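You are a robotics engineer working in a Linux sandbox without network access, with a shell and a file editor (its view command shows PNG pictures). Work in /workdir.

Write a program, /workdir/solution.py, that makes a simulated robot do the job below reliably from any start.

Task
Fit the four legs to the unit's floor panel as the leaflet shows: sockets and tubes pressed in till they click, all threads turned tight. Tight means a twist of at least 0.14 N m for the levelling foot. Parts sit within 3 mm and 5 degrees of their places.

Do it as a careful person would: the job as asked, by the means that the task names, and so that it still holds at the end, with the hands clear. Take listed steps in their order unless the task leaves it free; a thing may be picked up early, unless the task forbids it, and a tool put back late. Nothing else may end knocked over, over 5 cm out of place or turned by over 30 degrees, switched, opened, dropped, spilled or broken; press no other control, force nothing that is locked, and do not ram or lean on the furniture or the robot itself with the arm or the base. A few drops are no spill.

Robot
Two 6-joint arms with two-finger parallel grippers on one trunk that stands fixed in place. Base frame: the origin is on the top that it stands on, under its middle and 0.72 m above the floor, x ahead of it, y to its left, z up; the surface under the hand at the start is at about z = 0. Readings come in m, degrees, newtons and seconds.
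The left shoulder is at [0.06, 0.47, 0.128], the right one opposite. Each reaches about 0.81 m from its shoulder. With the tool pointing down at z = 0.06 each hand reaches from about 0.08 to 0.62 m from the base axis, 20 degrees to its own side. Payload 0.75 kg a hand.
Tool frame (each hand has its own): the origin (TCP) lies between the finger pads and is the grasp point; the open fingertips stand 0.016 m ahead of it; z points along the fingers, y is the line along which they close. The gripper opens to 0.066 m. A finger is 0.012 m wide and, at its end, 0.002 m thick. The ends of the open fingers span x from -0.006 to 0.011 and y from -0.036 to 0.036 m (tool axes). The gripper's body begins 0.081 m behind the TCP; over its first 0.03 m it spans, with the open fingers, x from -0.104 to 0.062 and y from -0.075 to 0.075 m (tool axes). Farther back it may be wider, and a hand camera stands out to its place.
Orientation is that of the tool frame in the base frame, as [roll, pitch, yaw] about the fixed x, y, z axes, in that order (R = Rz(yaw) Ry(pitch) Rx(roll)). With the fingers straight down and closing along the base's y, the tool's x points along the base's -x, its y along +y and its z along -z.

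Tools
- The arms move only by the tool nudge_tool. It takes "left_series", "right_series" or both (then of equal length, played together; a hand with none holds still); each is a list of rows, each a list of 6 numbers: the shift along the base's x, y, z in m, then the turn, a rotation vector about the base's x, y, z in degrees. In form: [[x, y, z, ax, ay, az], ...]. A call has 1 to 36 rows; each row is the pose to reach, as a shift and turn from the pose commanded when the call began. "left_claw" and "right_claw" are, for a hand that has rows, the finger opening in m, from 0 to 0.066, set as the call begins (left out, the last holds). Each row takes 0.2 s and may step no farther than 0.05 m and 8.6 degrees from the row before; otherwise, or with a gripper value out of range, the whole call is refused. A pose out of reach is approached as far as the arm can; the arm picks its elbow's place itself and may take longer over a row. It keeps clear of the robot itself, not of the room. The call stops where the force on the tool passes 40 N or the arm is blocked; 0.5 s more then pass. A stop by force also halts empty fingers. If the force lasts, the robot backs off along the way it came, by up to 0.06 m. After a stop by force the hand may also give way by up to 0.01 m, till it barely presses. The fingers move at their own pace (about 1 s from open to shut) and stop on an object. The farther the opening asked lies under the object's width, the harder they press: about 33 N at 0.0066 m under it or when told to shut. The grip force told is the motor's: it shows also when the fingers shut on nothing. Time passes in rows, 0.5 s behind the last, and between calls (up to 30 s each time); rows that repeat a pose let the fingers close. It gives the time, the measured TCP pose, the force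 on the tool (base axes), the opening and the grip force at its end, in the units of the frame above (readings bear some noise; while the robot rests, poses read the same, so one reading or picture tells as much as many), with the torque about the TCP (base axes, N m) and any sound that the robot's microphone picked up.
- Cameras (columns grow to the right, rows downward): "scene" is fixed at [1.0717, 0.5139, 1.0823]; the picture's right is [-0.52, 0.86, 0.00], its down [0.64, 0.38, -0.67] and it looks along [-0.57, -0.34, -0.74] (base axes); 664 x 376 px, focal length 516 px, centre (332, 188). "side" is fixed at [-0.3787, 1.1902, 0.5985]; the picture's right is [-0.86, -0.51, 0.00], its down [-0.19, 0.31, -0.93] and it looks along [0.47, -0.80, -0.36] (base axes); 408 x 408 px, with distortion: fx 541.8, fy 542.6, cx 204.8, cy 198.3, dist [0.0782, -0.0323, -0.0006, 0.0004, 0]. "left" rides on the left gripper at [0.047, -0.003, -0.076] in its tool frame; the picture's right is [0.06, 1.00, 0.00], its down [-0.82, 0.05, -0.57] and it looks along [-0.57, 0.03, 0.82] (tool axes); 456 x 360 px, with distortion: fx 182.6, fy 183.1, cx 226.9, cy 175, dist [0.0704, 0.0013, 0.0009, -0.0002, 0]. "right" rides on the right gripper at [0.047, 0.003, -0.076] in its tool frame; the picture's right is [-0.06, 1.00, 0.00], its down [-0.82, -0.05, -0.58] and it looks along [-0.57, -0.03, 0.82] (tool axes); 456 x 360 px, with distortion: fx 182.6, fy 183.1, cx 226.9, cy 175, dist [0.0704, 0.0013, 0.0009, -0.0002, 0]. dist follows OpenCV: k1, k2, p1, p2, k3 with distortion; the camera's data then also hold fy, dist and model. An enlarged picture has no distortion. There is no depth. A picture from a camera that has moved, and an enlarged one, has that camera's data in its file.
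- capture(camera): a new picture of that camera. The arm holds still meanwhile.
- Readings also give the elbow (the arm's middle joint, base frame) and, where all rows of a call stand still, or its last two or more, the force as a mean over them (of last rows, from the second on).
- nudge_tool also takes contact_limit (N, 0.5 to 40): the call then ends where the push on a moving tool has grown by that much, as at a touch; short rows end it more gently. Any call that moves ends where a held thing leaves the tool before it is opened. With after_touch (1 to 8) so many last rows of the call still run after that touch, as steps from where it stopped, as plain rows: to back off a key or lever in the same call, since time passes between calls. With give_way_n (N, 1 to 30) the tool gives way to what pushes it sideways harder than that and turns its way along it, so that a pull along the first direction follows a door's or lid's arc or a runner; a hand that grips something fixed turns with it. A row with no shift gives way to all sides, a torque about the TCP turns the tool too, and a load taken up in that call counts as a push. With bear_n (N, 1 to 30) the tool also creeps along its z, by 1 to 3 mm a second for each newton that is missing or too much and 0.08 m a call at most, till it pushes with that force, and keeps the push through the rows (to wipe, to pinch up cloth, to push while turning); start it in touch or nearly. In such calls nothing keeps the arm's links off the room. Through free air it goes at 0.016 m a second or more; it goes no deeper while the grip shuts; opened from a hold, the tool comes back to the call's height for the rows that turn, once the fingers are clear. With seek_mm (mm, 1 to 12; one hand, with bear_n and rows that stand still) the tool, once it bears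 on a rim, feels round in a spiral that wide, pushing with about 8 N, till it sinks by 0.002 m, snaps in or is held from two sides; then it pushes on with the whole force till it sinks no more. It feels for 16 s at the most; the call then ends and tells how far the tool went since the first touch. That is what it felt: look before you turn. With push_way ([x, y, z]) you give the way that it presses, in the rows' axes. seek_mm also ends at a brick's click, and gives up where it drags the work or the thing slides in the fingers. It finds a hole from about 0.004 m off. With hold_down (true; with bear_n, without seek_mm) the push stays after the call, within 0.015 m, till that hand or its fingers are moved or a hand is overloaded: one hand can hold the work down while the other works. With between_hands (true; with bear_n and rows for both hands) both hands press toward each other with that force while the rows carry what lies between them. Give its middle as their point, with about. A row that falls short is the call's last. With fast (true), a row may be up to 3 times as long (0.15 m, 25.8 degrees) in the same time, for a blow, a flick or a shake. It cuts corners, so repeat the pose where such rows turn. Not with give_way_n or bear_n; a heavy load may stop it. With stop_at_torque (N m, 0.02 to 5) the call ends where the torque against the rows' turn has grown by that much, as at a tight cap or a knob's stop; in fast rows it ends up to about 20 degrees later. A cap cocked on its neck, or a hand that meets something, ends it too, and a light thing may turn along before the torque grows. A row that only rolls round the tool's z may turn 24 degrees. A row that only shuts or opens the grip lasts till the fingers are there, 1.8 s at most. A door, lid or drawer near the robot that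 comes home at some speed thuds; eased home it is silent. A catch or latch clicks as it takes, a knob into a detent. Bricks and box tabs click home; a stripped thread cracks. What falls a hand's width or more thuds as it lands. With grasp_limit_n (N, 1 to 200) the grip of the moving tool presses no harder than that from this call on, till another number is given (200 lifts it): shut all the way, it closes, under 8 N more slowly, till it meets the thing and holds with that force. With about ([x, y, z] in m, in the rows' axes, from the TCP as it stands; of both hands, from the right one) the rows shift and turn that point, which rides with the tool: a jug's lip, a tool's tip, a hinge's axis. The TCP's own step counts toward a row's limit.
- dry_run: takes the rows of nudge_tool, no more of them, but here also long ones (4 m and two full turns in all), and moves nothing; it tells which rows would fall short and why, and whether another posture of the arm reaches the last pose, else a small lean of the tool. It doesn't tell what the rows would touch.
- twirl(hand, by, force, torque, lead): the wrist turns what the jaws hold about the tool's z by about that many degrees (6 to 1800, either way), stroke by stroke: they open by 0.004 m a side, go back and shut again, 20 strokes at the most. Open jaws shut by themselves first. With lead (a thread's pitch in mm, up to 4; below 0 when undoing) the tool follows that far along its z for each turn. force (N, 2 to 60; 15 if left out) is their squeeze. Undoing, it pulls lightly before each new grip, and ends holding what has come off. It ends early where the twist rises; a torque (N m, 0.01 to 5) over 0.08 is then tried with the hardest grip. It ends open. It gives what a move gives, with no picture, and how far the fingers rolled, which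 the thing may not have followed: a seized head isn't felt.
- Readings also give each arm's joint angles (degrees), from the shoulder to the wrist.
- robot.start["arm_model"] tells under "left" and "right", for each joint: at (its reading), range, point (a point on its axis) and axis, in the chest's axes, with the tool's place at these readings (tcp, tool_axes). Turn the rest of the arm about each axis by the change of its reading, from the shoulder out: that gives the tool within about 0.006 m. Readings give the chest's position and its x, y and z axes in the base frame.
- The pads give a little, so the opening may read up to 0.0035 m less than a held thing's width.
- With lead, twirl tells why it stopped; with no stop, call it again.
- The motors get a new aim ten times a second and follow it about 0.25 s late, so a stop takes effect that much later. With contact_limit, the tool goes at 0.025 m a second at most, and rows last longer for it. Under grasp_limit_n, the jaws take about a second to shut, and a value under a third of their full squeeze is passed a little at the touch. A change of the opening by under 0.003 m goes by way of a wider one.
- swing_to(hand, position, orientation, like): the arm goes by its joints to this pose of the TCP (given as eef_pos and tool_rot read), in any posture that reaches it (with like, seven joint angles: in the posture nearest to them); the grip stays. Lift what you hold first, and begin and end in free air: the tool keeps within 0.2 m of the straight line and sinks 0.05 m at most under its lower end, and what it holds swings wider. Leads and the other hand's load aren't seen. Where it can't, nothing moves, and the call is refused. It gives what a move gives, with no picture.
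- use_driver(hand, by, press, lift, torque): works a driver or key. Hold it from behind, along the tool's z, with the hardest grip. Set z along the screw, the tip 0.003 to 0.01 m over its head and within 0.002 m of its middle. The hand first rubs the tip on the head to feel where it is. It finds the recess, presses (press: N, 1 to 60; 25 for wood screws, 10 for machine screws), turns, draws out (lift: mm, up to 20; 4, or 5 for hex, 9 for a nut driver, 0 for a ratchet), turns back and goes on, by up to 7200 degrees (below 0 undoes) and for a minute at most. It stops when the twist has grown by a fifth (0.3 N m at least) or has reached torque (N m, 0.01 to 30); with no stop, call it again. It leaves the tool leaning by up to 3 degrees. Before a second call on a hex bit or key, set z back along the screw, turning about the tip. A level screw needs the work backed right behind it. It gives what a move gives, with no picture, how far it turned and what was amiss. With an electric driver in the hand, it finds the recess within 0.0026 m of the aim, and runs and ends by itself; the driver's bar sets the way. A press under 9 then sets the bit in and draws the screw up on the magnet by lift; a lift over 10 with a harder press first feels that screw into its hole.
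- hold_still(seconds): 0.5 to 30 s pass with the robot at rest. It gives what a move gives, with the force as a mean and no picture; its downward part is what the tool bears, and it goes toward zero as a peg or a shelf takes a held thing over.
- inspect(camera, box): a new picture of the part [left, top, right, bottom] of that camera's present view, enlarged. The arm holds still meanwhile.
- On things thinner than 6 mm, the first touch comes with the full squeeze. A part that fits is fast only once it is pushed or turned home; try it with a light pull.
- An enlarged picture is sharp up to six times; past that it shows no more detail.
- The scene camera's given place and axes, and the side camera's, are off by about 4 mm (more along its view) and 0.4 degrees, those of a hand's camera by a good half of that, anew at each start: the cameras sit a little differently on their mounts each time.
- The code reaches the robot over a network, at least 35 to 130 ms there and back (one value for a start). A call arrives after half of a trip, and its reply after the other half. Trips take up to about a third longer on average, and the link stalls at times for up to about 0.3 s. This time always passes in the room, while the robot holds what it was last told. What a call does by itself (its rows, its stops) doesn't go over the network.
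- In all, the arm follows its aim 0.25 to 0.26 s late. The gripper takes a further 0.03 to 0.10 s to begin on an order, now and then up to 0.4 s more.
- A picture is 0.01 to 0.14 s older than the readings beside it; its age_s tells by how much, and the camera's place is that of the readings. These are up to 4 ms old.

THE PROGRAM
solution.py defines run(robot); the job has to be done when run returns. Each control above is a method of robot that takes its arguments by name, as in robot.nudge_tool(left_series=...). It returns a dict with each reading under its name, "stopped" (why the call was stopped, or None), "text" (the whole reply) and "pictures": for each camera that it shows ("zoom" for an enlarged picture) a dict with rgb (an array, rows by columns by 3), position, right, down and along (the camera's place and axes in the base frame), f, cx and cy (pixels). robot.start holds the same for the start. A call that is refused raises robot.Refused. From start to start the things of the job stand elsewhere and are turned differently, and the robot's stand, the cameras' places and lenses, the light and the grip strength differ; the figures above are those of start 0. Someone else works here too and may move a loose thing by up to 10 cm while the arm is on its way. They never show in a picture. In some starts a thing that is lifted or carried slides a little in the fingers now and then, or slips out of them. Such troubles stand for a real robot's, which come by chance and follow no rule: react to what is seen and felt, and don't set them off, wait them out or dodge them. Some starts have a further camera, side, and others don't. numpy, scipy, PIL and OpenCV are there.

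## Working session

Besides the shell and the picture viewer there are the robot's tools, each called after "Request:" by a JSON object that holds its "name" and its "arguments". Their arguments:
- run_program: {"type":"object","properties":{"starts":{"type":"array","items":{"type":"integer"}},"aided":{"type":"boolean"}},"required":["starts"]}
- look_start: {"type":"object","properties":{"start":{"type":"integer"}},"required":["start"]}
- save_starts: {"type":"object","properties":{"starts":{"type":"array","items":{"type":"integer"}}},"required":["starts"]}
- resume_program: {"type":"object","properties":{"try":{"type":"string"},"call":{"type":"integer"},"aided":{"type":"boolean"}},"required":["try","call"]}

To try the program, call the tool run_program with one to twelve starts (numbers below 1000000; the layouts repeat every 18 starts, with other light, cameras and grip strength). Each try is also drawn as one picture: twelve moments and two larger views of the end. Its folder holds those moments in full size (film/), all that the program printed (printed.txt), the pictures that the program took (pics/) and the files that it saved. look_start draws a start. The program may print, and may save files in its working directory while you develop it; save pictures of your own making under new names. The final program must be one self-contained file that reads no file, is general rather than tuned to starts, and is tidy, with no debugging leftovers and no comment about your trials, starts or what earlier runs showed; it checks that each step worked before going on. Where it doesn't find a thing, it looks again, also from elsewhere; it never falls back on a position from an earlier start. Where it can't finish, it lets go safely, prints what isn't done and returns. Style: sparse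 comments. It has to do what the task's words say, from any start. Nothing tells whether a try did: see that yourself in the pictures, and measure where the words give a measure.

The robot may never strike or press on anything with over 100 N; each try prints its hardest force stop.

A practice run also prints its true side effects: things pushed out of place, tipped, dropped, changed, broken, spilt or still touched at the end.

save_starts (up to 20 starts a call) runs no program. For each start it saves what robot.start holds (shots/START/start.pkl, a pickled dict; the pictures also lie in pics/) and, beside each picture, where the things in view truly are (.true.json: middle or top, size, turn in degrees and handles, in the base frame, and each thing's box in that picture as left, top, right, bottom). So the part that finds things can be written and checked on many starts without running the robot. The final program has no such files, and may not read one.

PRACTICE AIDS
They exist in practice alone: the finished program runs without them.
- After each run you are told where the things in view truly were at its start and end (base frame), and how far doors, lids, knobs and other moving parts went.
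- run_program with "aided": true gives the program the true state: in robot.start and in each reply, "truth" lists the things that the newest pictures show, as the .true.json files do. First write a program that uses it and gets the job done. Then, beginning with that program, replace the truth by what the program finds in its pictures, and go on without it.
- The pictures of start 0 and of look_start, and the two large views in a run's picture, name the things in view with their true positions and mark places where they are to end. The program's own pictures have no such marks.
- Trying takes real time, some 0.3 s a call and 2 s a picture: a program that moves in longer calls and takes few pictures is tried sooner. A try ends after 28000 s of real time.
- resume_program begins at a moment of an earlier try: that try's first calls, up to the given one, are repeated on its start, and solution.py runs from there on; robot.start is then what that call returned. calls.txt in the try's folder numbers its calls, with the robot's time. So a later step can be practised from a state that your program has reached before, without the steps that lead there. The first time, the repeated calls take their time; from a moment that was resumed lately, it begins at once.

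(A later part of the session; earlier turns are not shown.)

```bash
cd /workdir && cat src/c_vision.py src/e_world.py
```

```text
# Pictures

def camera_pose(picture):
    U, _, V = np.linalg.svd(np.c_[picture["right"], picture["down"], picture["along"]])
    return pose(picture["position"], U @ V)


def sample(image, uv):
    flat = np.nan_to_num(uv.reshape(-1, 2) - 0.5, nan=-9.0).astype("f4")
    grid = np.resize(flat, (len(flat) // 1024 + 1, 1024, 2))
    values = cv2.remap(image, grid, None, cv2.INTER_LINEAR)
    return values.reshape(-1, *image.shape[2:])[:len(flat)].reshape(*uv.shape[:-1], *image.shape[2:])


class View:
    """A picture and the pose it was taken from. In each of its layers one colour of part stands out."""

    def __init__(self, picture, T):
        self.T = T
        self.focal = np.array([picture["f"], picture.get("fy", picture["f"])])
        self.centre = np.array([picture["cx"], picture["cy"]])
        self.dist = picture.get("dist", np.zeros(5))
        self.rgb = rgb = picture["rgb"].astype("f4")
        self.size = np.array(rgb.shape[1::-1])
        grey = rgb.mean(2)
        self.layers = np.dstack([grey, rgb[..., 2] - 1.25 * rgb[..., 0], -0.5 * (grey + rgb.max(2))])
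        self.covered = np.zeros(grey.shape, "u1")

    def project(self, points):
        c = (points - self.T[:3, 3]) @ self.T[:3, :3]
        xy = c[..., :2] / np.where(c[..., 2:] > 0.004, c[..., 2:], np.nan)
        r2 = np.minimum((xy ** 2).sum(-1, keepdims=True), 4.0)
        k1, k2, p1, p2, k3 = self.dist
        p = np.array([p2, p1])
        return self.centre + self.focal * (xy * (1 + r2 * (k1 + r2 * (k2 + r2 * k3)) + 2 * (xy @ p)[..., None]) + r2 * p)

    def slopes(self, points, origin):
        """How the points' pixels change as their body shifts, and turns about origin: n x 2 x 6."""
        uv = self.project(points)
        G = np.stack([self.project(points + 1e-5 * e) - uv for e in np.eye(3)], -1) / 1e-5
        return np.concatenate([G, np.cross((points - origin)[:, None], G)], -1)

    def shows(self, uv, border=3):
        return ((uv > border) & (uv < self.size - border)).all(-1) & (sample(self.covered, uv) == 0)

    def mask(self, pieces, grow=0):
        image = np.zeros_like(self.covered)
        for piece in pieces:
            uv = self.project(piece)
            if np.isfinite(uv).all():
                hull = cv2.convexHull(np.clip(16 * (uv - 0.5), -3e5, 3e5).astype("i4"))
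                cv2.fillConvexPoly(image, hull, 255, shift=4)
        return cv2.dilate(image, np.ones((2 * grow + 1,) * 2, "u1"))


NO_EDGES = np.zeros((0, 6))


def outline(view, pieces, layer):
    """Edges along a silhouette: rows of a point, the way in the picture in which the layer falls, and the layer."""
    pixels = [view.project(piece) for piece in pieces]
    everything = np.vstack(pixels)
    if not np.isfinite(everything).all():
        return NO_EDGES
    step = max(1.5, min(np.ptp(everything, axis=0).max(), 500) / 60)
    rows = []
    for piece, uv in zip(pieces, pixels):
        ring = cv2.convexHull(uv.astype("f4"), returnPoints=False).ravel()
        ring = np.r_[ring, ring[0]]
        sides = np.diff(uv[ring], axis=0)
        lengths = norm(sides, axis=1) + 1e-9
        ends = np.cumsum(lengths)
        along = np.arange(step / 2, ends[-1], step)
        i = np.searchsorted(ends, along)
        back = ((ends[i] - along) / lengths[i])[:, None]
        points = piece[ring[i]] * back + piece[ring[i + 1]] * (1 - back)
        rows.append(np.c_[points, sides[i, ::-1] * [1, -1] / lengths[i, None], np.full(len(i), layer)])
    rows = np.vstack(rows)
    return rows[sample(view.mask(pieces), view.project(rows[:, :3]) + 2 * rows[:, 3:5]) < 64]


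def flat_edges(view, T, points, falling):
    """Edges in a level face of the body at T that is brighter than what lies in the falling direction."""
    points = apply(T, points)
    side = view.project(points + 1e-4 * np.cross(UP, falling) @ T[:3, :3].T) - view.project(points)
    side *= np.sign((view.T[:3, 3] - points) @ T[:3, 2])[:, None]
    rows = np.c_[points, side[:, ::-1] * [-1, 1] / norm(side, axis=1)[:, None], np.full(len(points), WHITE)]
    return rows[np.isfinite(rows).all(1)]


def hole_edges(view, T, middle, radius, count):
    circle = lathe((1 / MM, 0), sides=count)
    return flat_edges(view, T, middle + radius * circle, -circle)


def part_edges(view, kind, T, showing=slice(None)):
    edges = outline(view, pieces_at(kind, T)[showing], COLOUR[kind])
    count = len(edges) // (2 if kind == "foot" else 3)
    for radius, z in MM * np.array(CIRCLES[kind]):
        eye = apply(inv(T), view.T[:3, 3]) - UP * z
        if count and eye[2] * (1 if z else -1) > 0.5 * norm(eye):
            edges = np.vstack([edges, hole_edges(view, T, UP * z, radius, count)])
    return edges


def panel_edges(view, T, open_corners):
    """The holes, and those borders of the top that have no white face under them."""
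    eye = apply(inv(T), view.T[:3, 3])
    edges = [hole_edges(view, T, np.r_[CORNERS[corner] + hole, PANEL_TOP], HOLE_RADIUS, 12)
             for corner in open_corners for hole in HOLES]
    for axis in (0, 1):
        along = np.arange(0.004 - PANEL_HALF[1 - axis], PANEL_HALF[1 - axis] - 0.003, 0.004)[:, None]
        for way in np.eye(3)[axis] * [[1], [-1]]:
            if axis == 0 or eye @ way < PANEL_HALF[axis]:
                edges.append(flat_edges(view, T, way * PANEL_HALF[axis] + along * np.eye(3)[1 - axis] + UP * PANEL_TOP, way))
    return np.vstack(edges)


def unit_edges(view, T, fitted):
    """The panel with the parts that are fitted at each corner."""
    edges = panel_edges(view, T, [corner for corner in range(4) if not fitted[corner]])
    for level, kind in enumerate(KINDS):
        for corner in np.flatnonzero(np.array(fitted) > level):
            pieces = pieces_at(kind, seat(T, corner, kind))[SHOWING[kind]]
            edges = edges[sample(view.mask(pieces, 2), view.project(edges[:, :3])) == 0]
            edges = np.vstack([edges, outline(view, pieces, COLOUR[kind])])
    return edges


def visible(view, edges):
    return edges[view.shows(view.project(edges[:, :3]))]


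def directions(view, layer, blur):
    """Which way a layer falls at each pixel, as vectors that are near unit length at clear edges."""
    smooth = cv2.GaussianBlur(view.layers[..., layer], (0, 0), blur)
    fall = np.dstack([cv2.Sobel(smooth, -1, 1, 0), cv2.Sobel(smooth, -1, 0, 1)]) * (-2.5 * blur / 8)
    faint = 4 + 0.12 * cv2.GaussianBlur(view.layers[..., WHITE], (0, 0), blur)
    return (fall / np.hypot(norm(fall, axis=2), faint)[..., None] * (view.covered == 0)[..., None]).astype("f4")


def search(view, edges, T, cov, draws=1200):
    """Coarse alignment: the shift and turn, drawn from cov, that best lays the edges on the picture's."""
    rng = np.random.default_rng(0)
    uv = view.project(edges[:, :3])
    edges = edges[((uv > -30) & (uv < view.size + 30)).all(1)]
    edges = edges[rng.permutation(len(edges))[:250]]
    if len(edges) < 10:
        return np.zeros(6)
    root = np.linalg.cholesky(cov)
    uv, A = view.project(edges[:, :3]), view.slopes(edges[:, :3], T[:3, 3]) @ root
    stiffness, modes = np.linalg.eigh(np.einsum("nij,nik->jk", A, A) / len(A))
    reach = np.sqrt(stiffness[-1])
    if reach < 1.0:
        return np.zeros(6)
    X = np.vstack([np.zeros(6), 1.3 * rng.normal(size=(draws, 6))])
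    for blur in np.clip(reach / 5, 1.2, 6) * np.array([1, 1, 0.8, 0.6, 0.45, 0.35]):
        shifted = uv + np.einsum("nij,kj->kni", A, X)
        score = -0.004 * len(edges) * (X ** 2).sum(1)
        for layer in np.unique(edges[:, 5]).astype(int):
            own = edges[:, 5] == layer
            match = (sample(directions(view, layer, max(blur, 1.0)), shifted[:, own]) * edges[own, 3:5]).sum(-1)
            score += (np.maximum(match, 0) ** 3).sum(1)
        best = X[np.argsort(-score)[:12]]
        steps = rng.normal(size=(300, 6)) * np.minimum(0.5, blur / np.sqrt(np.abs(stiffness) + 1e-9)) @ modes.T
        X = np.vstack([best, np.repeat(best, 25, 0) + steps * rng.uniform(0.3, 1.2, (300, 1))])
    return root @ best[0]


def edge_offsets(view, edges, span):
    """How far out from each edge point the picture's edge lies, and a weight for how clear it is."""
    s = np.arange(-span - 1, span + 1.1, 0.5)
    line = view.project(edges[:, :3])[:, None] + s[:, None] * edges[:, None, 3:5]
    across = edges[:, None, [4, 3]] * [1, -1]
    values = sum(sample(view.layers, line + k * across) for k in (-0.8, 0, 0.8)) / 3
    n = np.arange(len(edges))
    profile = values[n, :, edges[:, 5].astype(int)]
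    fall = (profile[:, :-4] + profile[:, 1:-3] - profile[:, 3:-1] - profile[:, 4:]) / 2
    fall *= view.shows(line[:, 2:-2], 2.5)
    s = s[2:-2]
    peak = (fall * np.exp(-0.5 * (s / span) ** 2)).argmax(1)
    k = np.clip(peak, 1, len(s) - 2)
    a, b, c = fall[n, k - 1], fall[n, k], fall[n, k + 1]
    offset = s[k] + 0.5 * np.clip(0.5 * (a - c) / np.minimum(a - 2 * b + c, -1e-6), -1, 1)
    clear = b / (3 + 0.05 * values[n, k + 2, WHITE])
    return offset, np.clip((clear - 1) / 2, 0, 1) * (peak == k)


class Fit:
    """The pose near T (covariance cov) at which edges_at(pose) lie on the picture's edges."""

    def __init__(self, view, edges_at, T, cov):
        self.shift, self.cov, self.found, self.support = search(view, edges_at(T), T, cov), cov, 0, 0.0
        prior = inv(cov)
        scale = max(1.0, view.focal[0] / norm(view.T[:3, 3] - T[:3, 3]) / 2500)
        for span in (5, 3, 2, 2):
            self.T = moved(T, self.shift)
            edges = visible(view, edges_at(self.T))
            self.shown = len(edges)
            if self.shown < 10:
                self.found, self.support = 0, 0.0
                return
            offset, clear = edge_offsets(view, edges, round(span * scale))
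            A = np.einsum("ni,nij->nj", edges[:, 3:5], view.slopes(edges[:, :3], self.T[:3, 3]))
            trust = min(1.0, 60 / (clear.sum() + 1)) / (0.35 * scale) ** 2
            step = np.zeros(6)
            for width in np.geomspace(span * 0.6, 0.5, 6) * scale:
                weight = trust * clear / (1 + ((offset - A @ step) / width) ** 2) ** 1.5
                self.cov = inv(A.T @ (A * weight[:, None]) + prior)
                step = self.cov @ (A.T @ (weight * offset) - prior @ self.shift)
            self.shift = between(T, moved(self.T, step))
        self.T = moved(T, self.shift)
        self.edges, self.matched = edges, (clear > 0.1) & (np.abs(offset - A @ step) < scale)
        self.found, self.support = int(self.matched.sum()), float(self.matched.mean())


def fit_part(view, kind, starts, cov):
    fits = [Fit(view, lambda T: part_edges(view, kind, T), start, cov) for start in starts]
    return max(fits, key=lambda fit: fit.support * (fit.found > 40))


def grid(step, x=(-0.02, 0.7), y=(-0.72, 0.72)):
    return np.arange(*x, step)[:, None] + 1j * np.arange(*y, step)


class Plan(View):
    """A view redrawn as if the camera looked straight down, to scan the table in."""

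    def __init__(self, view, cell, blur):
        ground = grid(cell, (-0.2, 0.9), (-0.9, 0.9))
        uv = view.project(solid(ground))
        self.cell, self.first, self.eye, self.height = cell, ground[0, 0], flat(view.T[:3, 3]), view.T[2, 3]
        centre = (self.eye - self.first) / cell
        picture = {"rgb": sample(view.rgb, uv), "f": self.height / cell, "cx": centre.imag + 0.5, "cy": centre.real + 0.5}
        super().__init__(picture, pose(view.T[:3, 3], [[0, 1, 0], [1, 0, 0], [0, 0, -1]]))
        self.covered = cv2.dilate(np.pad(~view.shows(uv)[1:-1, 1:-1], 1, constant_values=True).astype("u1"), None)
        self.falls = np.array([flat(directions(self, layer, blur)[..., ::-1]) for layer in range(3)])

    def cells(self, places, z):
        at = (self.eye - self.first + (places - self.eye) * (self.height / (self.height - z))) / self.cell + 0.5 + 0.5j
        return np.clip(at.real, 0, self.size[1] - 1).astype(int), np.clip(at.imag, 0, self.size[0] - 1).astype(int)

    def scan(self, edges, places, turns, floors=0.0):
        """Of edges that are turned and set at each place: what share matches, and what share is in view."""
        i, j = self.cells(places[:, None] + turns[:, None] * flat(edges), edges[:, 2] + floors)
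        match = (self.falls[edges[:, 5].astype(int), i, j] * np.conj(turns[:, None] * flat(edges[:, [4, 3]]))).real
        return (np.maximum(match, 0) ** 4).mean(1), (self.covered[i, j] == 0).mean(1)


def panel_guesses(view, count):
    plan = Plan(view, 0.005, 1.6)
    along = np.linspace(-0.95, 0.95, 12)
    edges = np.array([[*(PANEL_HALF * (way + s * np.abs(way[::-1]))), PANEL_TOP, *way[::-1], WHITE]
                      for way in np.vstack([np.eye(2), -np.eye(2)]) for s in along])
    places, yaws = grid(0.012, (0.08, 0.6), (-0.5, 0.5)).ravel(), np.arange(0, 180, 4) * DEG
    scans = [plan.scan(edges, places, np.full(len(places), np.exp(1j * yaw))) for yaw in yaws]
    score = np.array([match - 0.3 * shown for match, shown in scans])
    for _ in range(count):
        k, n = np.unravel_index(score.argmax(), score.shape)
        yield score[k, n], np.array([places[n].real, places[n].imag, yaws[k]])
        score[np.ix_(np.abs(wrap(yaws - yaws[k], np.pi)) < 0.3, np.abs(places - places[n]) < 0.05)] = -1




TABLE = grid(0.004)


def evidence_in(view, floors):
    """For each kind of part and place on the table, how well the view shows such a part standing there."""
    plan = Plan(view, 0.002, 1.1)
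    out = TABLE - plan.eye
    rings = (np.abs(out) / 0.02).astype(int)
    evidence = np.zeros((len(KINDS), *TABLE.shape), "f4")
    for ring in range(int(plan.height / 0.017)):
        own, middle = rings == ring, plan.eye + 0.02 * (ring + 0.5)
        for level, kind in enumerate(KINDS):
            scores = []
            for yaw in np.arange(0, 90, 15 if kind == "socket" else 90) * DEG:
                T = pose(solid(middle), rz(yaw))
                edges = outline(plan, pieces_at(kind, T), COLOUR[kind])[::2] - np.r_[T[:3, 3], 0, 0, 0]
                match, shown = plan.scan(edges, TABLE[own], np.exp(1j * np.angle(out[own])), floors[own, None])
                scores.append((match - 0.3 * shown) * shown)
            evidence[level][own] = np.max(scores, 0)
    return np.array([0.7 * cv2.dilate(layer, None) + 0.3 * layer for layer in evidence])
# The work place

TRUNK = [0, 0, 0.05, 0.12]
CLUTTER_TOP = 0.19


class World:
    def __init__(self, robot):
        self.robot, self.belief = robot, Belief()
        self.arms = {hand: Arm(robot, hand, self.belief) for hand in HANDS}
        self.lenses = robot.start["pictures"]
        self.fixed = [name for name in self.lenses if name not in HANDS]
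        for name in self.fixed:
            self.belief.add(name, np.sqrt(spread(6, 6, 0.5, 0.5).diagonal()))
        self.belief.add("panel", [0.015, 0.015, 3 * DEG])
        self.fitted, self.loose = [0] * 4, []
        self.clutter = np.zeros(TABLE.shape, "f4")

    @property
    def panel(self):
        x, y, yaw = self.belief["panel"]
        return pose([x, y, 0], rz(yaw))

    def camera(self, name):
        return self.arms[name].camera() if name in HANDS else moved(camera_pose(self.lenses[name]), self.belief[name])

    def view_of(self, name, picture):
        view = View(picture, self.camera(name))
        view.name = name
        if name in HANDS:
            arm = self.arms[name]
            margin = 0.008 + 25 * self.belief.deviations((name, "camera"))[:3].max()
            view.covered = view.mask(finger_pieces(arm.T, arm.gap), round(view.focal[0] * margin))
        return view

    def look(self, name, points=None):
        """A new picture, enlarged to the given points."""
        if points is not None:
            lens = View(self.lenses[name], self.camera(name))
            uv = lens.project(points)
            low, high = np.clip(uv.min(0), 0, lens.size), np.clip(uv.max(0), 0, lens.size)
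            part = max(((high - low) / lens.size).max(), 1 / 6)
            if np.isfinite(uv).all() and part < 0.8:
                half = part * lens.size / 2
                middle = np.clip((low + high) / 2, half, lens.size - half)
                box = np.r_[middle - half, middle + half].round().astype(int).tolist()
                return self.view_of(name, self.robot.inspect(camera=name, box=box)["pictures"]["zoom"])
        return self.view_of(name, self.robot.capture(camera=name)["pictures"][name])

    def sight_panel(self, view):
        """Correct the belief by where the view shows the panel, if it does."""
        view.T = self.camera(view.name)
        H = self.belief.slopes(lambda: view.T @ inv(self.camera(view.name)) @ self.panel)
        cov = H @ self.belief.P @ H.T
        cov += spread_in(view.T, [0.3] * 3, [0.06 if view.name in HANDS else 0.01] * 3, self.panel)
        fit = Fit(view, lambda T: unit_edges(view, T, self.fitted), self.panel, cov)
        fit.surprise = np.sqrt(fit.shift @ inv(cov) @ fit.shift)
        needed = 0.85 if fit.found < 70 else 0.65 if view.name in HANDS else 0.45
        fit.good = fit.found > 20 and fit.support > needed and fit.surprise < 5
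        if fit.good:
            self.belief.update(H, cov, fit)
            view.T = self.panel @ inv(fit.T) @ view.T
        return fit

    def spot_panel(self, views):
        """Search the views for the panel, wherever it lies; says whether they show it beyond doubt."""
        belief, yaw = self.belief, yaw_of(self.panel)
        before, trials = (belief.x, belief.P), []
        guesses = sorted((guess for view in views for guess in panel_guesses(view, 3)), key=lambda guess: -guess[0])
        for _, (x, y, angle) in guesses[:6]:
            belief.x, belief.P = before[0].copy(), before[1].copy()
            belief.fade("panel", 0)
            belief["panel"][:] = x, y, yaw + wrap(angle - yaw, np.pi)
            fits = [self.sight_panel(view) for view in views]
            fits = [fit if fit.good else self.sight_panel(view) for fit, view in zip(fits, views)]
            seen = np.vstack([NO_EDGES[:, :3]] + [apply(inv(fit.T), fit.edges[fit.matched, :3]) for fit in fits if fit.good])
            corners = sum((norm(seen[:, :2] - corner, axis=1) < 0.038).sum() > 25 for corner in CORNERS)
            trials.append((len(seen) * (corners >= 2), belief.x, belief.P))
            if corners == 4:
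                break
        evidence, belief.x, belief.P = max([(0, *before)] + trials, key=lambda trial: trial[0])
        return evidence > 0



    def off_panel(self, places):
        return (np.abs(apply(inv(self.panel), solid(places))[..., :2]) - PANEL_HALF).max(-1)

    def standing(self, place):
        return pose(solid(place, PANEL_TOP * (self.off_panel(place) < 0)))

    def take_stock(self, views):
        """Renew the list of loose parts. Those that the views don't cover are taken to stand where they stood."""
        evidence = sum(evidence_in(view, PANEL_TOP * (self.off_panel(TABLE) < 0)) for view in views)
        for kind, T in self.loose:
            evidence[KINDS.index(kind)] += 0.35 * np.exp(-(np.abs(TABLE - flat(T[:3, 3])) / 0.02) ** 2)
        for corner in np.flatnonzero(self.fitted):
            evidence[:, np.abs(TABLE - flat(seat(self.panel, corner, "socket")[:3, 3])) < 0.045] = 0
        missing = [sum(count <= level for count in self.fitted) for level in range(len(KINDS))]
        self.loose = []
        while True:
            evidence[np.equal(missing, 0)] = 0
            level, i, j = np.unravel_index(evidence.argmax(), evidence.shape)
            if evidence[level, i, j] < 0.22:
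                return
            self.loose.append(Part(KINDS[level], self.standing(TABLE[i, j])))
            missing[level] -= 1
            evidence[:, np.abs(TABLE - TABLE[i, j]) < 0.038] = 0

    def map_clutter(self, views):
        """Mark where the table is hidden by other things than the job's: bare table is plain and of one colour."""
        off, votes = self.off_panel(TABLE), np.zeros(TABLE.shape)
        for hand in HANDS:
            own = [(view, view.project(solid(TABLE))) for view in views if view.name == hand]
            colours = np.array([np.log(sample(view.rgb, uv) + 5) for view, uv in own])
            shown = np.array([view.shows(uv) for view, uv in own])
            plain = np.array([sample(cv2.dilate(norm(directions(view, WHITE, 1.0), axis=2), None), uv) < 0.5 for view, uv in own])
            colours -= np.median(colours[shown & (off > 0.02) & (off < 0.06)], 0)
            for alike in shown & plain & (np.abs(colours.mean(-1) + 0.2) < 0.6) & (np.ptp(colours, axis=-1) < 0.2):
                votes += cv2.morphologyEx(alike.astype("u1"), cv2.MORPH_OPEN, np.ones((11, 11)))
            votes -= 0.15 * shown.sum(0)
        for part in self.loose:
            votes[np.abs(TABLE - flat(part.T[:3, 3])) < 0.045] = 1
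        hidden = cv2.morphologyEx(((votes <= 0) & (off > 0.015)).astype("f4"), cv2.MORPH_OPEN, np.ones((4, 4)))
        self.clutter = cv2.GaussianBlur(cv2.morphologyEx(hidden, cv2.MORPH_CLOSE, np.ones((17, 17))), (0, 0), 2)

    def posts(self):
        """Upright cylinders round the parts and the robot's own feet."""
        legs = [Part(KINDS[count - 1], seat(self.panel, corner, KINDS[count - 1]))
                for corner, count in enumerate(self.fitted) if count]
        own = [TRUNK] + [[*arm.shoulder[:2], 0.05, arm.shoulder[2]] for arm in self.arms.values()]
        return np.array([post_round(*part) for part in self.loose + legs] + own)

    def crowding(self, posts, T):
        """How badly an open hand at T crowds the posts and the clutter."""
        fingers = np.array(finger_pieces(T, OPEN))
        points = np.vstack([*fingers, fingers[:, 1::2].mean(1), apply(T, BODY)])
        room = np.maximum(np.abs(flat(points)[:, None] - flat(posts)) - posts[:, 2], points[:, 2:] - posts[:, 3]).min(0)
        cells = (flat(points) - TABLE[0, 0]) / abs(TABLE[1, 0] - TABLE[0, 0])
        under = sample(self.clutter, np.c_[cells.imag, cells.real]) * (points[:, 2] < CLUTTER_TOP)
        return (np.clip(1 - room / 0.015, 0, 3) ** 2).sum() + 10 * under.mean()
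```

```bash
cd /workdir && cat src/f_job.py
```

```text
# The job

HARD_PUSH = 32
ROLLS = np.arange(-150, 151, 15) * DEG
SURVEY = [(-70, 0.3, 0), (-60, 0.35, 0), (-50, 0.4, 0), (-40, 0.5, 0), (-10, 0.5, 0), (-10, 0.4, 0), (10, 0.25, 0),
          (30, 0.15, 10), (-10, 0.15, 10), (-90, 0.2, 10)]
CLEAR = {"socket": 0.7, "tube": 0.55, "foot": 0.45}
CUBE = np.array(list(product((-1, 1), repeat=3)))


def hover(kind):
    return HEIGHT[kind] + 0.03 - GRIP_HEIGHT[kind]


class Job(World):
    def __init__(self, robot):
        super().__init__(robot)
        self.active = self.fitter = self.corner = None
        self.placed, self.surveys = False, 0

    @property
    def kind(self):
        return KINDS[min(self.fitted)]

    def seat(self):
        return seat(self.panel, self.corner, self.kind)

    # Getting about

    def park(self, arm):
        self.travel(arm, arm.from_polar(0, 0.22, 0.26))

    def turn_to(self, arm):
        if self.active not in (None, arm):
            self.park(self.active)
        self.active = arm

    def above(self, arm, T):
        """T, raised till the hand and its load clear all parts."""
        top = HEIGHT["tube"] + (0, 0, 0.024, 0.04)[max(self.fitted)] + 0.03 * self.placed
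        return raised(T, max(0, top + 0.025 + (0.045 if arm.held is None else arm.held[2, 3]) - T[2, 3]))

    def route(self, arm, target, start=None):
        ends = [self.above(arm, T) for T in (arm.T if start is None else start, target)]
        vias = [arm.from_polar(swing, np.clip(radius, 0.18, 0.48), *rest) for swing, radius, *rest in map(arm.polar, ends)]
        return [ends[0], *vias * int(flat_distance(*ends) > 0.1), ends[1], target]

    def travel(self, arm, target, claw=None):
        arm.move(*self.route(arm, target), claw=claw)

    def awkwardness(self, arm, hands, T):
        """A cost for poses of the hand that works at T."""
        posts = self.posts()
        posts = posts[np.abs(flat(posts) - flat(T[:3, 3])) > 0.025]
        roll = abs(arm.polar(hands[0])[3])
        return max(self.crowding(posts, hand) for hand in hands) + 0.1 * roll ** 2 + 100 * (roll > 160 * DEG)

    def handiest(self, arm, options, force=0.0):
        """Of options (a cost, the hand's poses and a label), the cheapest that the arm can follow and push at."""
        for rank, (cost, hands, label) in enumerate(sorted(options, key=lambda option: option[0])[:50]):
            if arm.can_follow(self.route(arm, hands[0]) + hands[1:], force):
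                dbg('   option', rank, 'cost %.2f' % cost, 'polar', arm.polar(hands[-1]) * [1 / DEG, 1, 1, 1 / DEG, 1 / DEG, 1 / DEG])  #D
                return hands[0], label
        if force:
            return self.handiest(arm, options)
        raise Setback(f"the {arm.hand} arm can't reach the place")

    # Finding things

    def glance(self, arm):
        view = self.look(arm.hand)
        view.panel = self.sight_panel(view)
        return view

    def sweep(self, arm, shift=0):
        self.turn_to(arm)
        for swing, radius, lean in SURVEY:
            self.travel(arm, arm.from_polar(np.sign(arm.shoulder[1]) * (swing + shift) * DEG, radius, 0.28, 0, 0, lean * DEG))
            yield self.look(arm.hand)

    def find_panel(self):
        if self.spot_panel([self.look(name) for name in self.lenses]):
            return
        for arm in self.arms.values():
            for view in self.sweep(arm):
                if self.spot_panel([view] + [self.look(name) for name in self.fixed]):
                    return
        raise Setback("the panel was not found")

    def calibrate(self, arm):
        self.turn_to(arm)
        for roll, z in ((0, 0.2), (65, 0.17), (-65, 0.17)):
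            swing, radius = arm.polar(self.panel)[:2]
            self.travel(arm, self.above(arm, arm.from_polar(swing, min(radius, 0.5), z, roll * DEG) @ pose([0.03, 0, 0])))
            if not self.glance(arm).panel.good:
                self.find_panel()

    def survey(self):
        views = []
        for arm in self.arms.values():
            self.calibrate(arm)
            for view in self.sweep(arm, shift=wrap(12 * self.surveys, 36)):
                self.sight_panel(view)
                views.append(view)
        self.loose, self.surveys = [], self.surveys + 1
        self.take_stock(views)
        self.map_clutter(views)
        dbg('survey', [(p.kind[0], *p.T[:2, 3].round(3).tolist()) for p in self.loose]); cv2.imwrite('clutter.png', (self.clutter[::-1, ::-1] * 255).astype('u1'))  #D

    def nearest(self, kind, T, within):
        parts = [part for part in self.loose if part.kind == kind and flat_distance(part.T, T) < within]
        return min(parts, key=lambda part: flat_distance(part.T, T), default=None)

    def forget(self, part):
        self.loose = [other for other in self.loose if other is not part]

    def approach(self, arm, part, goal):
        """Come down over the part, following it if it has been moved; gives it as seen from there, and the grasp."""
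        for _ in range(4):
            kind, expected = part
            grasp = self.grasp_for(arm, part, goal)
            self.travel(arm, self.above(arm, grasp), OPEN)
            self.take_stock([self.glance(arm)])
            part = self.nearest(*part, 0.13) or self.look_around(arm, part)
            if flat_distance(part.T, expected) > 0.02:
                dbg('   moved', expected[:3, 3], part.T[:3, 3])  #D
                continue
            arm.move(pose((part.T - expected)[:3, 3] + UP * hover(kind)) @ grasp)
            view = self.look(arm.hand, apply(part.T, CUBE * 0.045 + UP * HEIGHT[kind] / 2))
            starts = [part.T @ pose(R=rz(yaw * DEG)) for yaw in range(0, 90, 30 if kind == "socket" else 90)]
            fit = fit_part(view, kind, starts, spread(4, 3, 0.5, 10))
            dbg('   table fit', fit.shift * U, fit.found, '%.2f' % fit.support)  #D
            if fit.support > CLEAR[kind]:
                self.forget(part)
                return Part(kind, fit.T), arm.within_reach(pose((fit.T - expected)[:3, 3]) @ grasp @ pose([-0.002, 0, 0]))
        self.forget(part)
        raise Setback(f"what looked like a {part.kind} is none")

    def look_around(self, arm, part):
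        swing, radius = arm.polar(part.T)[:2]
        for out in (-0.08, 0.04):
            self.travel(arm, arm.from_polar(swing, np.clip(radius + out, 0.15, 0.5), 0.28, 0, 0, 5 * DEG))
            self.take_stock([self.glance(arm)])
            if self.nearest(*part, 0.13):
                return self.nearest(*part, 0.13)
        raise Setback(f"a {part.kind} is not where it was")

    # Choosing

    def assign(self, kind):
        """The part to fetch next, the arm to fetch it with, and its corner."""
        corners = [corner for corner in range(4) if self.fitted[corner] == KINDS.index(kind)]
        parts = [part for part in self.loose if part.kind == kind]

        def effort(arm, T, comfortable):
            return arm.distance(T) + (max(0, arm.distance(T) - comfortable) / 0.015) ** 2

        def errand(part, corner):
            return min(((effort(fetcher, part.T, 0.59) + effort(fitter, seat(self.panel, corner, kind), 0.55)
                         + 2 * (fetcher is not fitter), part, fetcher, corner, fitter)
                        for fetcher, fitter in product(self.arms.values(), repeat=2)), key=lambda choice: choice[0])

        plans = [list(map(errand, parts, order)) for order in permutations(corners, len(parts))]
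        plan = min(plans, key=lambda plan: sum(choice[0] for choice in plan))
        return min(plan, key=lambda choice: choice[0])[1:]

    def grasp_for(self, arm, part, goal=None):
        """Where to hold the part. A socket is held so that it can be pressed in at the goal as well."""
        swing, radius, z = arm.polar(part.T)[:3]
        options, pressed = [], part.kind == "socket" and goal is not None
        for roll, lean in product(ROLLS, np.array([0, -10, -20, -30, 10, 20]) * DEG):
            T = arm.within_reach(arm.from_polar(swing, radius, z + GRIP_HEIGHT[part.kind], roll) @ pose(R=ry(-lean)))
            cost, hands = (T[2, 1] / (2 * DEG)) ** 2 + abs(T[2, 0]) / (8 * DEG) + self.awkwardness(arm, [T], part.T), [T]
            if pressed:
                ends = [goal @ pose(R=rz(quarter * np.pi / 2)) @ inv(part.T) @ T for quarter in range(4)]
                end = arm.within_reach(min(ends, key=lambda end: abs(arm.polar(end)[3])))
                cost, hands = cost + 0.1 * arm.polar(end)[3] ** 2, [T, *self.route(arm, end, T)]
            options.append((cost, hands, None))
        return self.handiest(arm, options, HARD_PUSH * pressed)[0]

    def handover_spot(self):
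        """A free place, on the table or the panel, that both arms reach."""
        posts = np.vstack([self.posts(), [post_round("socket", seat(self.panel, corner, "socket")) for corner in range(4)]])
        room = (np.abs(TABLE[..., None] - flat(posts)) - posts[:, 2]).min(-1)
        cost = np.maximum(np.max([np.abs(TABLE - flat(arm.shoulder)) for arm in self.arms.values()], 0), 0.52)
        cost += 3 * np.maximum(0.07 - room, 0) - 0.1 * room + (np.abs(self.off_panel(TABLE)) < 0.04)
        return self.standing(TABLE.flat[np.argmin(cost + cv2.dilate(self.clutter, np.ones((21, 21))))])

    # Handling

    def check_grip(self, arm, kind):
        if abs(arm.gap + 0.001 - GRIP_WIDTH[kind]) > 0.0065:
            raise Setback(f"the {kind} is not in the {arm.hand} hand")

    def pick(self, arm, part):
        self.turn_to(arm)
        part, grasp = self.approach(arm, part, self.seat() if arm is self.fitter else None)
        self.loose.append(part)
        arm.move(raised(grasp, arm.T[2, 3] - grasp[2, 3] - 0.005), grasp, speed=0.08)
        arm.settle(grasp, 0.002)
        arm.grip(0)
        dbg('   gripped', arm.gap, between(grasp, arm.T)[:3] * 1e3, arm.reply[arm.hand + '_finger_force'])  #D
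        self.check_grip(arm, part.kind)
        arm.held = inv(arm.T) @ self.loose.pop().T
        arm.held[1, 3] = 0

    def sight_held(self, arm, kind):
        """See how the part sits in the fingers, and where the panel is from here."""
        self.check_grip(arm, kind)
        view, T = self.look(arm.hand), arm.T @ arm.held
        for doubt in (1, 3):
            cov = spread_in(arm.T @ pose([0, 0, 0.008]), [2.5 * doubt, 0.5, 2.5 * doubt], [1.5, 5 * doubt, 3 * doubt], T)
            fit = fit_part(view, kind, [T], cov)
            dbg('   held fit', (inv(arm.T) @ fit.T)[:3, 3] * 1e3, (inv(arm.T) @ fit.T)[:2, 2] / DEG, fit.shift * U, fit.found, '%.2f' % fit.support, arm.gap)  #D
            if fit.support > CLEAR[kind] + 0.1:
                break
        if fit.support < CLEAR[kind]:
            raise Setback(f"the {kind} can't be made out in the {arm.hand} hand")
        arm.held = inv(arm.T) @ fit.T
        view.covered |= view.mask(pieces_at(kind, fit.T), 3)
        return self.sight_panel(view).good

    def bring(self, arm, kind, place, entry):
        """Carry the part to just over place(), which it enters by that depth; gives the goal as turned to suit the hand."""
        options = []
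        for yaw in range(0, 360, 90 if kind == "socket" else 15):
            T = pose(R=rz(yaw * DEG))
            over, down = (arm.within_reach(raised(place() @ T, dz), arm.held) for dz in (entry + 0.014, 0))
            beside = arm.within_reach(pose(-0.04 * over[:3, 0] * [1, 1, 0]) @ raised(place() @ T, entry + 0.014), arm.held)
            cost = tilt_of(down @ arm.held) / DEG + tilt_of(beside @ arm.held) / (10 * DEG)
            options.append((cost + self.awkwardness(arm, [beside, over, down], place()), [beside, over, down], T))
        beside, turned = self.handiest(arm, options, HARD_PUSH * (entry > 0))
        aimed_at = place()
        self.travel(arm, beside)
        if not self.sight_held(arm, kind) and entry:
            self.travel(arm, raised(self.above(arm, arm.T), 0.06))
            self.find_panel()
            raise Setback("the panel is not where it was")
        if flat_distance(place(), aimed_at) > 0.015:
            raise Setback("the panel is not where it was")
        goal = place() @ turned
        over, near = (arm.within_reach(raised(goal, entry + dz), arm.held) for dz in (0.011, 0.004))
        arm.move(over, speed=0.1)
        arm.move(near, speed=0.06)
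        arm.settle(near)
        dbg('   near', between(near, arm.T) * U)  #D
        self.check_grip(arm, kind)
        return goal

    def lower(self, arm, goal, step, force):
        """Push the part toward the goal by a step; gives the height that is left."""
        left = (arm.T @ arm.held - goal)[2, 3]
        arm.bear(arm.within_reach(raised(goal, left - step), arm.held), force, rows=3 + int(step / 0.004))
        dbg('   lower', force, between(goal, arm.T @ arm.held) * U, arm.reply[arm.hand + '_wrist_force'], arm.gap, extra(arm.reply))  #D
        return (arm.T @ arm.held - goal)[2, 3]

    def let_go(self, arm):
        arm.bear(arm.T, 0, rows=2)
        arm.grip(OPEN)
        arm.held = None

    def set_down(self, arm, kind, spot):
        goal = self.bring(arm, kind, lambda: spot, 0)
        self.lower(arm, goal, 0.005, 1)
        self.let_go(arm)
        self.loose.append(Part(kind, goal))

    def jostled(self):
        self.belief.loosen("panel", [0.002, 0.002, 0.7 * DEG])

    def put_on(self, arm):
        """Lower the held part into its place, as far as it goes under a light push."""
        kind = self.kind
        goal = self.bring(arm, kind, self.seat, ENTRY[kind])
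        self.jostled()
        arm.clicks = 0
        for step, force in ((0.011, 1), (0.003, 4)) if kind == "foot" else ((0.009, 5), (0.004, 10)):
            left = self.lower(arm, goal, step, force)
            if left < ENTRY[kind] - (0.005 if kind == "foot" else 0.003):
                self.placed = True
                return goal
        arm.bear(arm.T, 0)
        raise Setback(f"a {kind} does not go into its place")

    def sight_on_leg(self, arm, rise):
        """Where the newest part of a leg is, which is expected that much over its seat."""
        kind, view = self.kind, self.look(arm.hand)
        fingers = view.covered
        view.covered = fingers | view.mask(pieces_at(kind, raised(self.seat(), rise)), 12)
        sure = self.sight_panel(view).good
        view.covered, view.T = fingers, arm.camera()
        fit = Fit(view, lambda T: part_edges(view, kind, T, SHOWING[kind]), raised(self.seat(), rise),
                  spread(1 if sure else 4, 4, 1, 1))
        dbg('   on leg', sure, between(self.seat(), fit.T) * U, fit.found, '%.2f' % fit.support)  #D
        if fit.support < CLEAR[kind]:
            raise Setback(f"a {kind} is not on its leg")
        return fit.T

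    def press_home(self, arm, goal):
        """Press the part in till it clicks. Without a goal, it has been let go before it was home."""
        kind, again = self.kind, goal is None
        if again:
            grasp = self.grasp_for(arm, Part(kind, self.seat()), self.seat())
            self.travel(arm, raised(grasp, hover(kind)), OPEN)
            T = self.sight_on_leg(arm, 0.004)
            arm.move(pose((T - self.seat())[:3, 3]) @ grasp, speed=0.08)
            arm.settle(pose((T - self.seat())[:3, 3]) @ grasp)
            arm.grip(0)
            self.check_grip(arm, kind)
            goal, arm.held = self.seat(), inv(arm.T) @ raised(self.seat(), T[2, 3] - SEAT[kind])
        left = (arm.T @ arm.held - goal)[2, 3]
        if left > 0.008:
            left = self.lower(arm, goal, left - 0.004, 6)
        for force in (14, 20, 26, HARD_PUSH):
            if again or not arm.clicks:
                left = self.lower(arm, goal, np.clip(left, 0.001, 0.004), force)
        self.lower(arm, goal, 0.001, 14)
        self.let_go(arm)
        arm.move(raised(arm.T, hover(kind)))
        if self.sight_on_leg(arm, 0)[2, 3] > SEAT[kind] + 0.0025 or not (arm.clicks or again):
            raise Setback(f"a {kind} did not click home")

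    def stroke_range(self, arm):
        """The widest range of rolls through which the hand can turn at the foot."""
        swing, radius, z = arm.polar(self.seat())[:3]
        for half in ROLLS[ROLLS > 20 * DEG][::-2]:
            hands = [arm.from_polar(swing, radius - 0.005, z + GRIP_HEIGHT["foot"], roll) for roll in (half, -half)]
            if arm.can_follow(hands):
                return half
        raise Setback("there is no room to turn a foot")

    def screw_tight(self, arm):
        half = self.stroke_range(arm)
        rise, home, idle, roll = THREAD_LENGTH, False, 0, half

        def hand_at(foot, dz=0.0):
            swing, radius, z = arm.polar(foot @ pose(UP * GRIP_HEIGHT["foot"]))[:3]
            return arm.within_reach(arm.from_polar(swing, radius, z + dz, roll))

        start = hand_at(self.seat(), rise + 0.005)
        arm.move(*(self.route(arm, start) if flat_distance(arm.T, start) > 0.004 else [start]))
        for _ in range(6 + int(6 * np.pi / half)):
            foot = self.sight_on_leg(arm, rise)
            rise = foot[2, 3] - SEAT["foot"]
            home = home and rise < 0.005
            roll = max(arm.polar(arm.T)[3], 24 * DEG - half) if home else half
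            arm.move(hand_at(foot), speed=0.06)
            arm.settle(hand_at(foot))
            arm.grip(0, 14 + 4 * idle + 8 * home)
            self.check_grip(arm, "foot")
            self.jostled()
            gripped = arm.T  #D
            arm.bear(arm.T, 4, rows=1)
            before = arm.q[5]
            if home:
                free = arm.roll(24 * DEG, DEG, stop_at_torque=0.35)
            else:
                free = arm.roll(2 * half, 15 * DEG, PITCH, stop_at_torque=0.15)
            turned = arm.q[5] - before
            dbg('   stroke %.0f' % (turned / DEG), free, between(hand_at(foot), gripped)[:3] * 1e3, between(hand_at(foot), arm.T)[:3] * 1e3, arm.reply[arm.hand + '_wrist_force'], arm.reply[arm.hand + '_ft_torque'][2], arm.gap, [x[30:50] for x in extra(arm.reply)])  #D
            tight = not free and "torque" in (arm.reply["stopped"] or "")
            if free:
                self.let_go(arm)
                arm.roll(-turned, 20 * DEG)
            else:
                arm.grip(OPEN)
                arm.back_off(0.025)
            if home and tight:
                return foot
            home, idle = tight, idle + (free and rise < 0.001)
            rise = max(0, rise - PITCH * turned / (2 * np.pi))
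        raise Setback("a foot does not get tight")

    def press_leg(self, arm, foot):
        """Turning can work the socket up a little, so press the leg down with the fingertips till it stands straight."""
        for _ in range(3):
            top = apply(foot, UP * HEIGHT["foot"])
            lean = (top - self.seat()[:3, 3]) * [1, 1, 0]
            tips = pose(top + UP * FINGER[0, 0] - 2 * lean / max(1, norm(lean) / 0.005))
            hand = arm.within_reach(arm.from_polar(*arm.polar(tips)[:3]) @ pose([-FINGER[0, 1:3].mean(), 0, 0]))
            arm.move(raised(arm.T, hand[2, 3] + 0.016 - arm.T[2, 3]), raised(hand, 0.016))
            arm.grip(0.006)
            arm.move(raised(hand, 0.004), speed=0.06)
            arm.bear(raised(hand, -MM), 8)
            for force in (18, 28, 14, 0):
                arm.bear(arm.T, force, rows=2)
                dbg('   press', force, between(hand, arm.T)[:3] * 1e3, arm.reply[arm.hand + '_wrist_force'], arm.gap, extra(arm.reply))  #D
            arm.move(raised(hand, 0.016), speed=0.06)
            arm.grip(OPEN)
            self.jostled()
            foot = self.sight_on_leg(arm, 0)
            error = apply(foot - self.seat(), UP * HEIGHT["foot"])
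            if norm(error[:2]) < 0.0028 and error[2] < 0.002:
                return
        if norm(error) > 0.005:
            raise Setback("a leg does not stand straight")

    def fetch(self):
        if not any(part.kind == self.kind for part in self.loose):
            self.survey()
        if not any(part.kind == self.kind for part in self.loose):
            raise Setback(f"no {self.kind} was found")
        part, fetcher, self.corner, self.fitter = self.assign(self.kind)
        mark(self, self.kind, part.T[:2, 3], fetcher.hand, self.corner, self.fitter.hand)  #D
        self.pick(fetcher, part)

    def advance(self):
        """Fit the next part, going on from whatever has been done toward it."""
        goal = None
        if not self.placed:
            if self.active is None or self.active.held is None:
                self.fetch()
            if self.active is not self.fitter:
                return self.set_down(self.active, self.kind, self.handover_spot())
            goal = self.put_on(self.fitter)
        self.turn_to(self.fitter)
        if self.kind == "foot":
            self.let_go(self.fitter)
            self.press_leg(self.fitter, self.screw_tight(self.fitter))
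        else:
            self.press_home(self.fitter, goal)
        self.fitted[self.corner] += 1
        self.placed = False

    def recover(self):
        for arm in self.arms.values():
            if arm.held is not None and (arm.gap < 0.01 or self.placed):
                arm.held = None
            if arm.held is None and arm.gap < OPEN - 0.003:
                arm.grip(OPEN)
            if arm.command is None:
                arm.back_off(0.03)
        self.jostled()

    def work(self):
        self.surveys = 0
        found = self.spot_panel([self.view_of(*camera) for camera in self.lenses.items()])
        for arm in self.arms.values():
            arm.anchor()
            self.park(arm)
        if not found:
            self.find_panel()
        self.go_on()

    def go_on(self):
        setbacks = 0
        while min(self.fitted) < len(KINDS) and setbacks < 8:
            done = sum(self.fitted)
            try:
                self.advance()
            except (Setback, self.robot.Refused) as trouble:
                print("Setback:", trouble)
                setbacks += 1
                self.recover()
            if sum(self.fitted) > done:
                setbacks = 0
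        self.park(self.active)
        print(self.fitted)


def run(robot):
    Job(robot).work()
```

```bash
cd /workdir && cat dev/logwrap.py dev/ed.py dev/sv.py dev/q6.py dev/pic.py dev/endchk.py dev/collect.py dev/ff.py; ls runs
```

```text
import pickle as _pk, time as _tm
class Logged:
    def __init__(s, robot):
        s._r=robot; s.start=robot.start; s.Refused=robot.Refused; s.log=[]; s.n=0
        s.log.append(('start',{},s._strip(robot.start)))
    def _strip(s,r):
        d={k:v for k,v in r.items() if k!='pictures'}
        d['pictures']={c:{a:b for a,b in p.items() if a!='rgb'} for c,p in r.get('pictures',{}).items()}
        return d
    def __getattr__(s,name):
        f=getattr(s._r,name)
        def g(**kw):
            t=_tm.time()
            s.n+=1
            try:
                r=f(**kw)
            except s.Refused as e:
                s.log.append((name,kw,{'refused':str(e),'pictures':{}}))
                raise
            d=s._strip(r); d['wall']=_tm.time()-t
            d['n']=s.n
            s.log.append((name,kw,d))
            return r
        return g
    def save(s):
        _pk.dump(s.log,open('log.pkl','wb'))


np.set_printoptions(precision=2,suppress=True,linewidth=200)
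U=np.array([1e3]*3+[180/np.pi]*3)
def extra(r): return [l for l in r['text'].split('\n') if not l.startswith(('time','left_','right_','chest','stops so')) and 'joints allow' not in l]
_R=[None]; _print=print
def dbg(*a):
    with open('dbg.txt','a') as f: _print(_R[0].n,*a,file=f)
def print(*a):
    _print(_R[0].n,*a); dbg('!!',*a)
def _enc(W,v):
    if isinstance(v,Arm): return ('@arm',v.hand)
    if isinstance(v,Part): return ('@part',*v)
    if isinstance(v,list): return [_enc(W,x) for x in v]
    return v
def _dec(W,v):
    if isinstance(v,tuple) and len(v) and isinstance(v[0],str) and v[0]=='@arm': return W.arms[v[1]]
    if isinstance(v,tuple) and len(v) and isinstance(v[0],str) and v[0]=='@part': return Part(*v[1:])
    if isinstance(v,list): return [_dec(W,x) for x in v]
    return v
def mark(W,*a):
    _pk.dump(dict(W={k:_enc(W,v) for k,v in W.__dict__.items() if k not in('arms','belief','robot','lenses')},belief=W.belief.__dict__,arms={h:{k:v for k,v in a.__dict__.items() if k not in('belief','robot')} for h,a in W.arms.items()}),open('ck_%d.pkl'%W.robot.n,'wb'))
    _pk.dump(W.lenses,open('lenses.pkl','wb'))
    dbg('CK',*a,'t=%.0f wall=%.0f'%(max(x.reply['time'] for x in W.arms.values()),_tm.time()-W.robot.t0))
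def restore(robot,d,n):
    path='/workdir/runs/%s/'%d; d=_pk.load(open(path+'ck_%d.pkl'%n,'rb')); W=Job.__new__(Job); W.belief=Belief(); W.belief.__dict__.update(d['belief']); W.arms={}
    for h,v in d['arms'].items():
        a=W.arms[h]=Arm.__new__(Arm); a.__dict__.update(v); a.belief=W.belief; a.robot=robot
    W.__dict__.update({k:_dec(W,v) for k,v in d['W'].items()}); W.lenses=_pk.load(open(path+'lenses.pkl','rb'))
    W.robot=robot; robot.n=n
    return W
_sp=World.sight_panel
def _sight(s,view):
    f=_sp(s,view)
    if f.shown>25 and (not f.good or f.surprise>3.2): dbg('   panel?',view.name,f.good,f.found,'%.2f %.1f'%(f.support,f.surprise),f.shift*U)
    return f
World.sight_panel=_sight
main=run
def run(robot):
    robot=_R[0]=Logged(robot); robot.t0=_tm.time()
    try: main(robot)
    finally: robot.save(); dbg('END wall=%.0f'%(_tm.time()-robot.t0))
class Ed:
    def __init__(s,name): s.p='/workdir/src/'+name+'.py'; s.s=open(s.p).read()
    def __enter__(s): return s
    def __exit__(s,t,*a):
        if t is None: open(s.p,'w').write(s.s)
    def sub(s,a,b):
        assert s.s.count(a)==1,(s.s.count(a),a)
        s.s=s.s.replace(a,b)
    def span(s,a,b,new):
        "replace from the start of a to the start of b"
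        assert s.s.count(a)==1,(s.s.count(a),a)
        i=s.s.index(a); j=s.s.index(b,i+1) if b else len(s.s)
        s.s=s.s[:i]+new+s.s[j:]
from lib import *
def survey_of(n,cls=None):
    d=pickle.load(open('/workdir/dev/sv_%s.pkl'%n,'rb')); W=(cls or Job)(Fake(d['start'])); W.belief.__dict__.update(d['belief']); W.loose=[Part(*p) for p in d['loose']]; V=[]
    for p,T,name,c in d['V']:
        v=View(p,T); v.name=name; v.covered=cv2.imdecode(c,0); V.append(v)
    return W,V,d['things']
SV=sorted(int(f.split('_')[-1][:-4]) for f in glob.glob('/workdir/dev/sv_*.pkl'))
from sv import *
ims=[]
for n in SV[::2]+[5011]*3:
    W,V,th=survey_of(n); W.map_clutter(V); im=np.dstack([(W.clutter*200).astype('u1')]*3).copy()
    px=lambda p:np.stack([(p[...,1]+.72)/.004,(p[...,0]+.02)/.004],-1).astype('i4')
    for t in [t for t in th if 'size' in t and 'yaw' in t]: cv2.polylines(im,[px(apply(pose(t['centre'],rz(t['yaw']*DEG)),np.c_[SQUARE*t['size'][:2]/2,np.zeros(4)]))],True,(255,0,0))
    for p in W.loose: cv2.circle(im,tuple(px(p.T[:3,3]).tolist()),5,(0,255,0))
    ims.append(im[::-1,::-1])
mont('/tmp/f.png',ims[:10],4,.9)
from dl import *
# pic.py run cols scale n n n
L=load('/workdir/runs/'+sys.argv[1]); P={r.get('n',i):p for i,(_,_,r) in enumerate(L) for p in r['pictures'].values()}
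ims=[]
for n in map(int,sys.argv[4:]):
    n=min(P,key=lambda k:abs(k-n+.1)); im=P[n]['rgb'].copy(); cv2.putText(im,str(n),(5,20),0,.6,(255,0,0),2); ims.append(im)
mont('/tmp/f.png',ims,int(sys.argv[2]),float(sys.argv[3]))
from dl import *
def legs(L):
    "history of the true state of each leg"
    last={}
    for nm,k,r in L:
        tr=r.get('truth') or []
        P=[t for t in tr if 'panel' in t['name']]
        if not P or nm not in('capture','inspect','start'): continue
        P=P[0]; a=np.radians(P['yaw']); R=np.array([[np.cos(a),-np.sin(a)],[np.sin(a),np.cos(a)]])
        for t in tr:
            for kind,z in(('socket',28),('tube',69),('foot',112)):
                if kind in t['name']:
                    p=(np.array(t['centre'][:2])-P['centre'][:2])@R*1e3
                    for c in([140,80],[80,140]):
                        e=p-np.sign(p)*c
                        if np.linalg.norm(e)<9 and abs(t['centre'][2]*1e3-z)<14: last.setdefault(tuple(np.sign(p).astype(int).tolist()),{}).setdefault(kind,[]).append((r.get('n'),round(np.linalg.norm(e)),round(t['centre'][2]*1e3-z),t['tilt']))
    return last
if __name__=='__main__':
  for run in sys.argv[1:]:
    L=pickle.load(open(run+'/log.pkl','rb'))
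    print(run)
    for c,h in legs(L).items():
        out=[]
        for kind in('socket','tube'):
            x=h.get(kind,[]); out.append(kind[0]+' '+' '.join('%d:z%d/t%d'%(n,z,t) for i,(n,e,z,t) in enumerate(x) if i==0 or (z,t)!=x[i-1][2:]))
        print('  ',' | '.join(out),'| foot',h.get('foot',[0])[0],h.get('foot',[0])[-1])
# collect.py run... : replay a run with its own solution.py, keep every part fit's inputs
from dl import *
import inspect, tempfile
class Replay:
    Refused=RuntimeError
    def __init__(s,L): s.L=L; s.start=L[0][2]; s.n=0
    def __getattr__(s,name):
        def g(**kw):
            s.n+=1; nm,k,r=s.L[s.n]
            assert nm==name,(s.n,nm,name)
            if 'refused' in r: raise RuntimeError(r['refused'])
            return r
        return g
for run in sys.argv[1:]:
    d='/workdir/runs/'+run; L=load(d); G={}
    exec(open(d+'/solution.py').read(),G); os.chdir(tempfile.mkdtemp())
    out=[]; R=Replay(L); init=G['Fit'].__init__
    def fi(s,view,edges_at,T,cov):
        init(s,view,edges_at,T,cov)
        fr=inspect.currentframe(); 
        while fr and fr.f_code.co_name not in('approach','sight_held','sight_on_leg','sight_panel'): fr=fr.f_back
        if fr.f_code.co_name=='sight_panel': return
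        l=fr.f_locals; pic=list(L[R.n][2]['pictures'].values())[0]
        out.append(dict(run=run,n=R.n,what=fr.f_code.co_name,kind=l['kind'],pic=pic,VT=view.T.copy(),covered=cv2.imencode('.png',view.covered)[1],T=T,cov=cov,fit=s.T,support=s.support,hand=l['arm'].T,gap=l['arm'].gap,
            seat=G['seat'](l['self'].panel,l['corner'],l['kind']) if 'corner' in l else None,truth=L[R.n][2].get('truth')))
    G['Fit'].__init__=fi; G['mark']=lambda *a:None
    try: G['run'](R)
    except Exception as e: print('ended',repr(e))
    pickle.dump(out,open('/workdir/dev/fits_%s.pkl'%run,'wb')); print(run,len(out))
from lib import *
def cases(kind=None,what=None):
    for f in sorted(glob.glob('/workdir/dev/fits_*.pkl')):
        seen=set()
        for c in pickle.load(open(f,'rb')):
            if kind in(None,c['kind']) and what in(None,c['what']) and c['n'] not in seen:
                seen.add(c['n']); v=View(c['pic'],c['VT']); v.covered=cv2.imdecode(c['covered'],0); c['view']=v; yield c
002_start1
003_start17
004_start17
004_start3
005_start17
006_start17
007_start17
008_start17
009_start17
010_start0
010_start10
010_start12
010_start2
010_start4
010_start5
010_start7
010_start8
010_start9
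011_start17
012_start0
012_start17
013_start17
014_start20
014_start22
014_start24
014_start26
014_start27
014_start28
014_start30
014_start33
015_start10008
015_start1012
015_start2006
015_start3007
015_start4001
015_start5011
015_start6005
015_start7015
015_start8006
015_start9016
016_start1012
```

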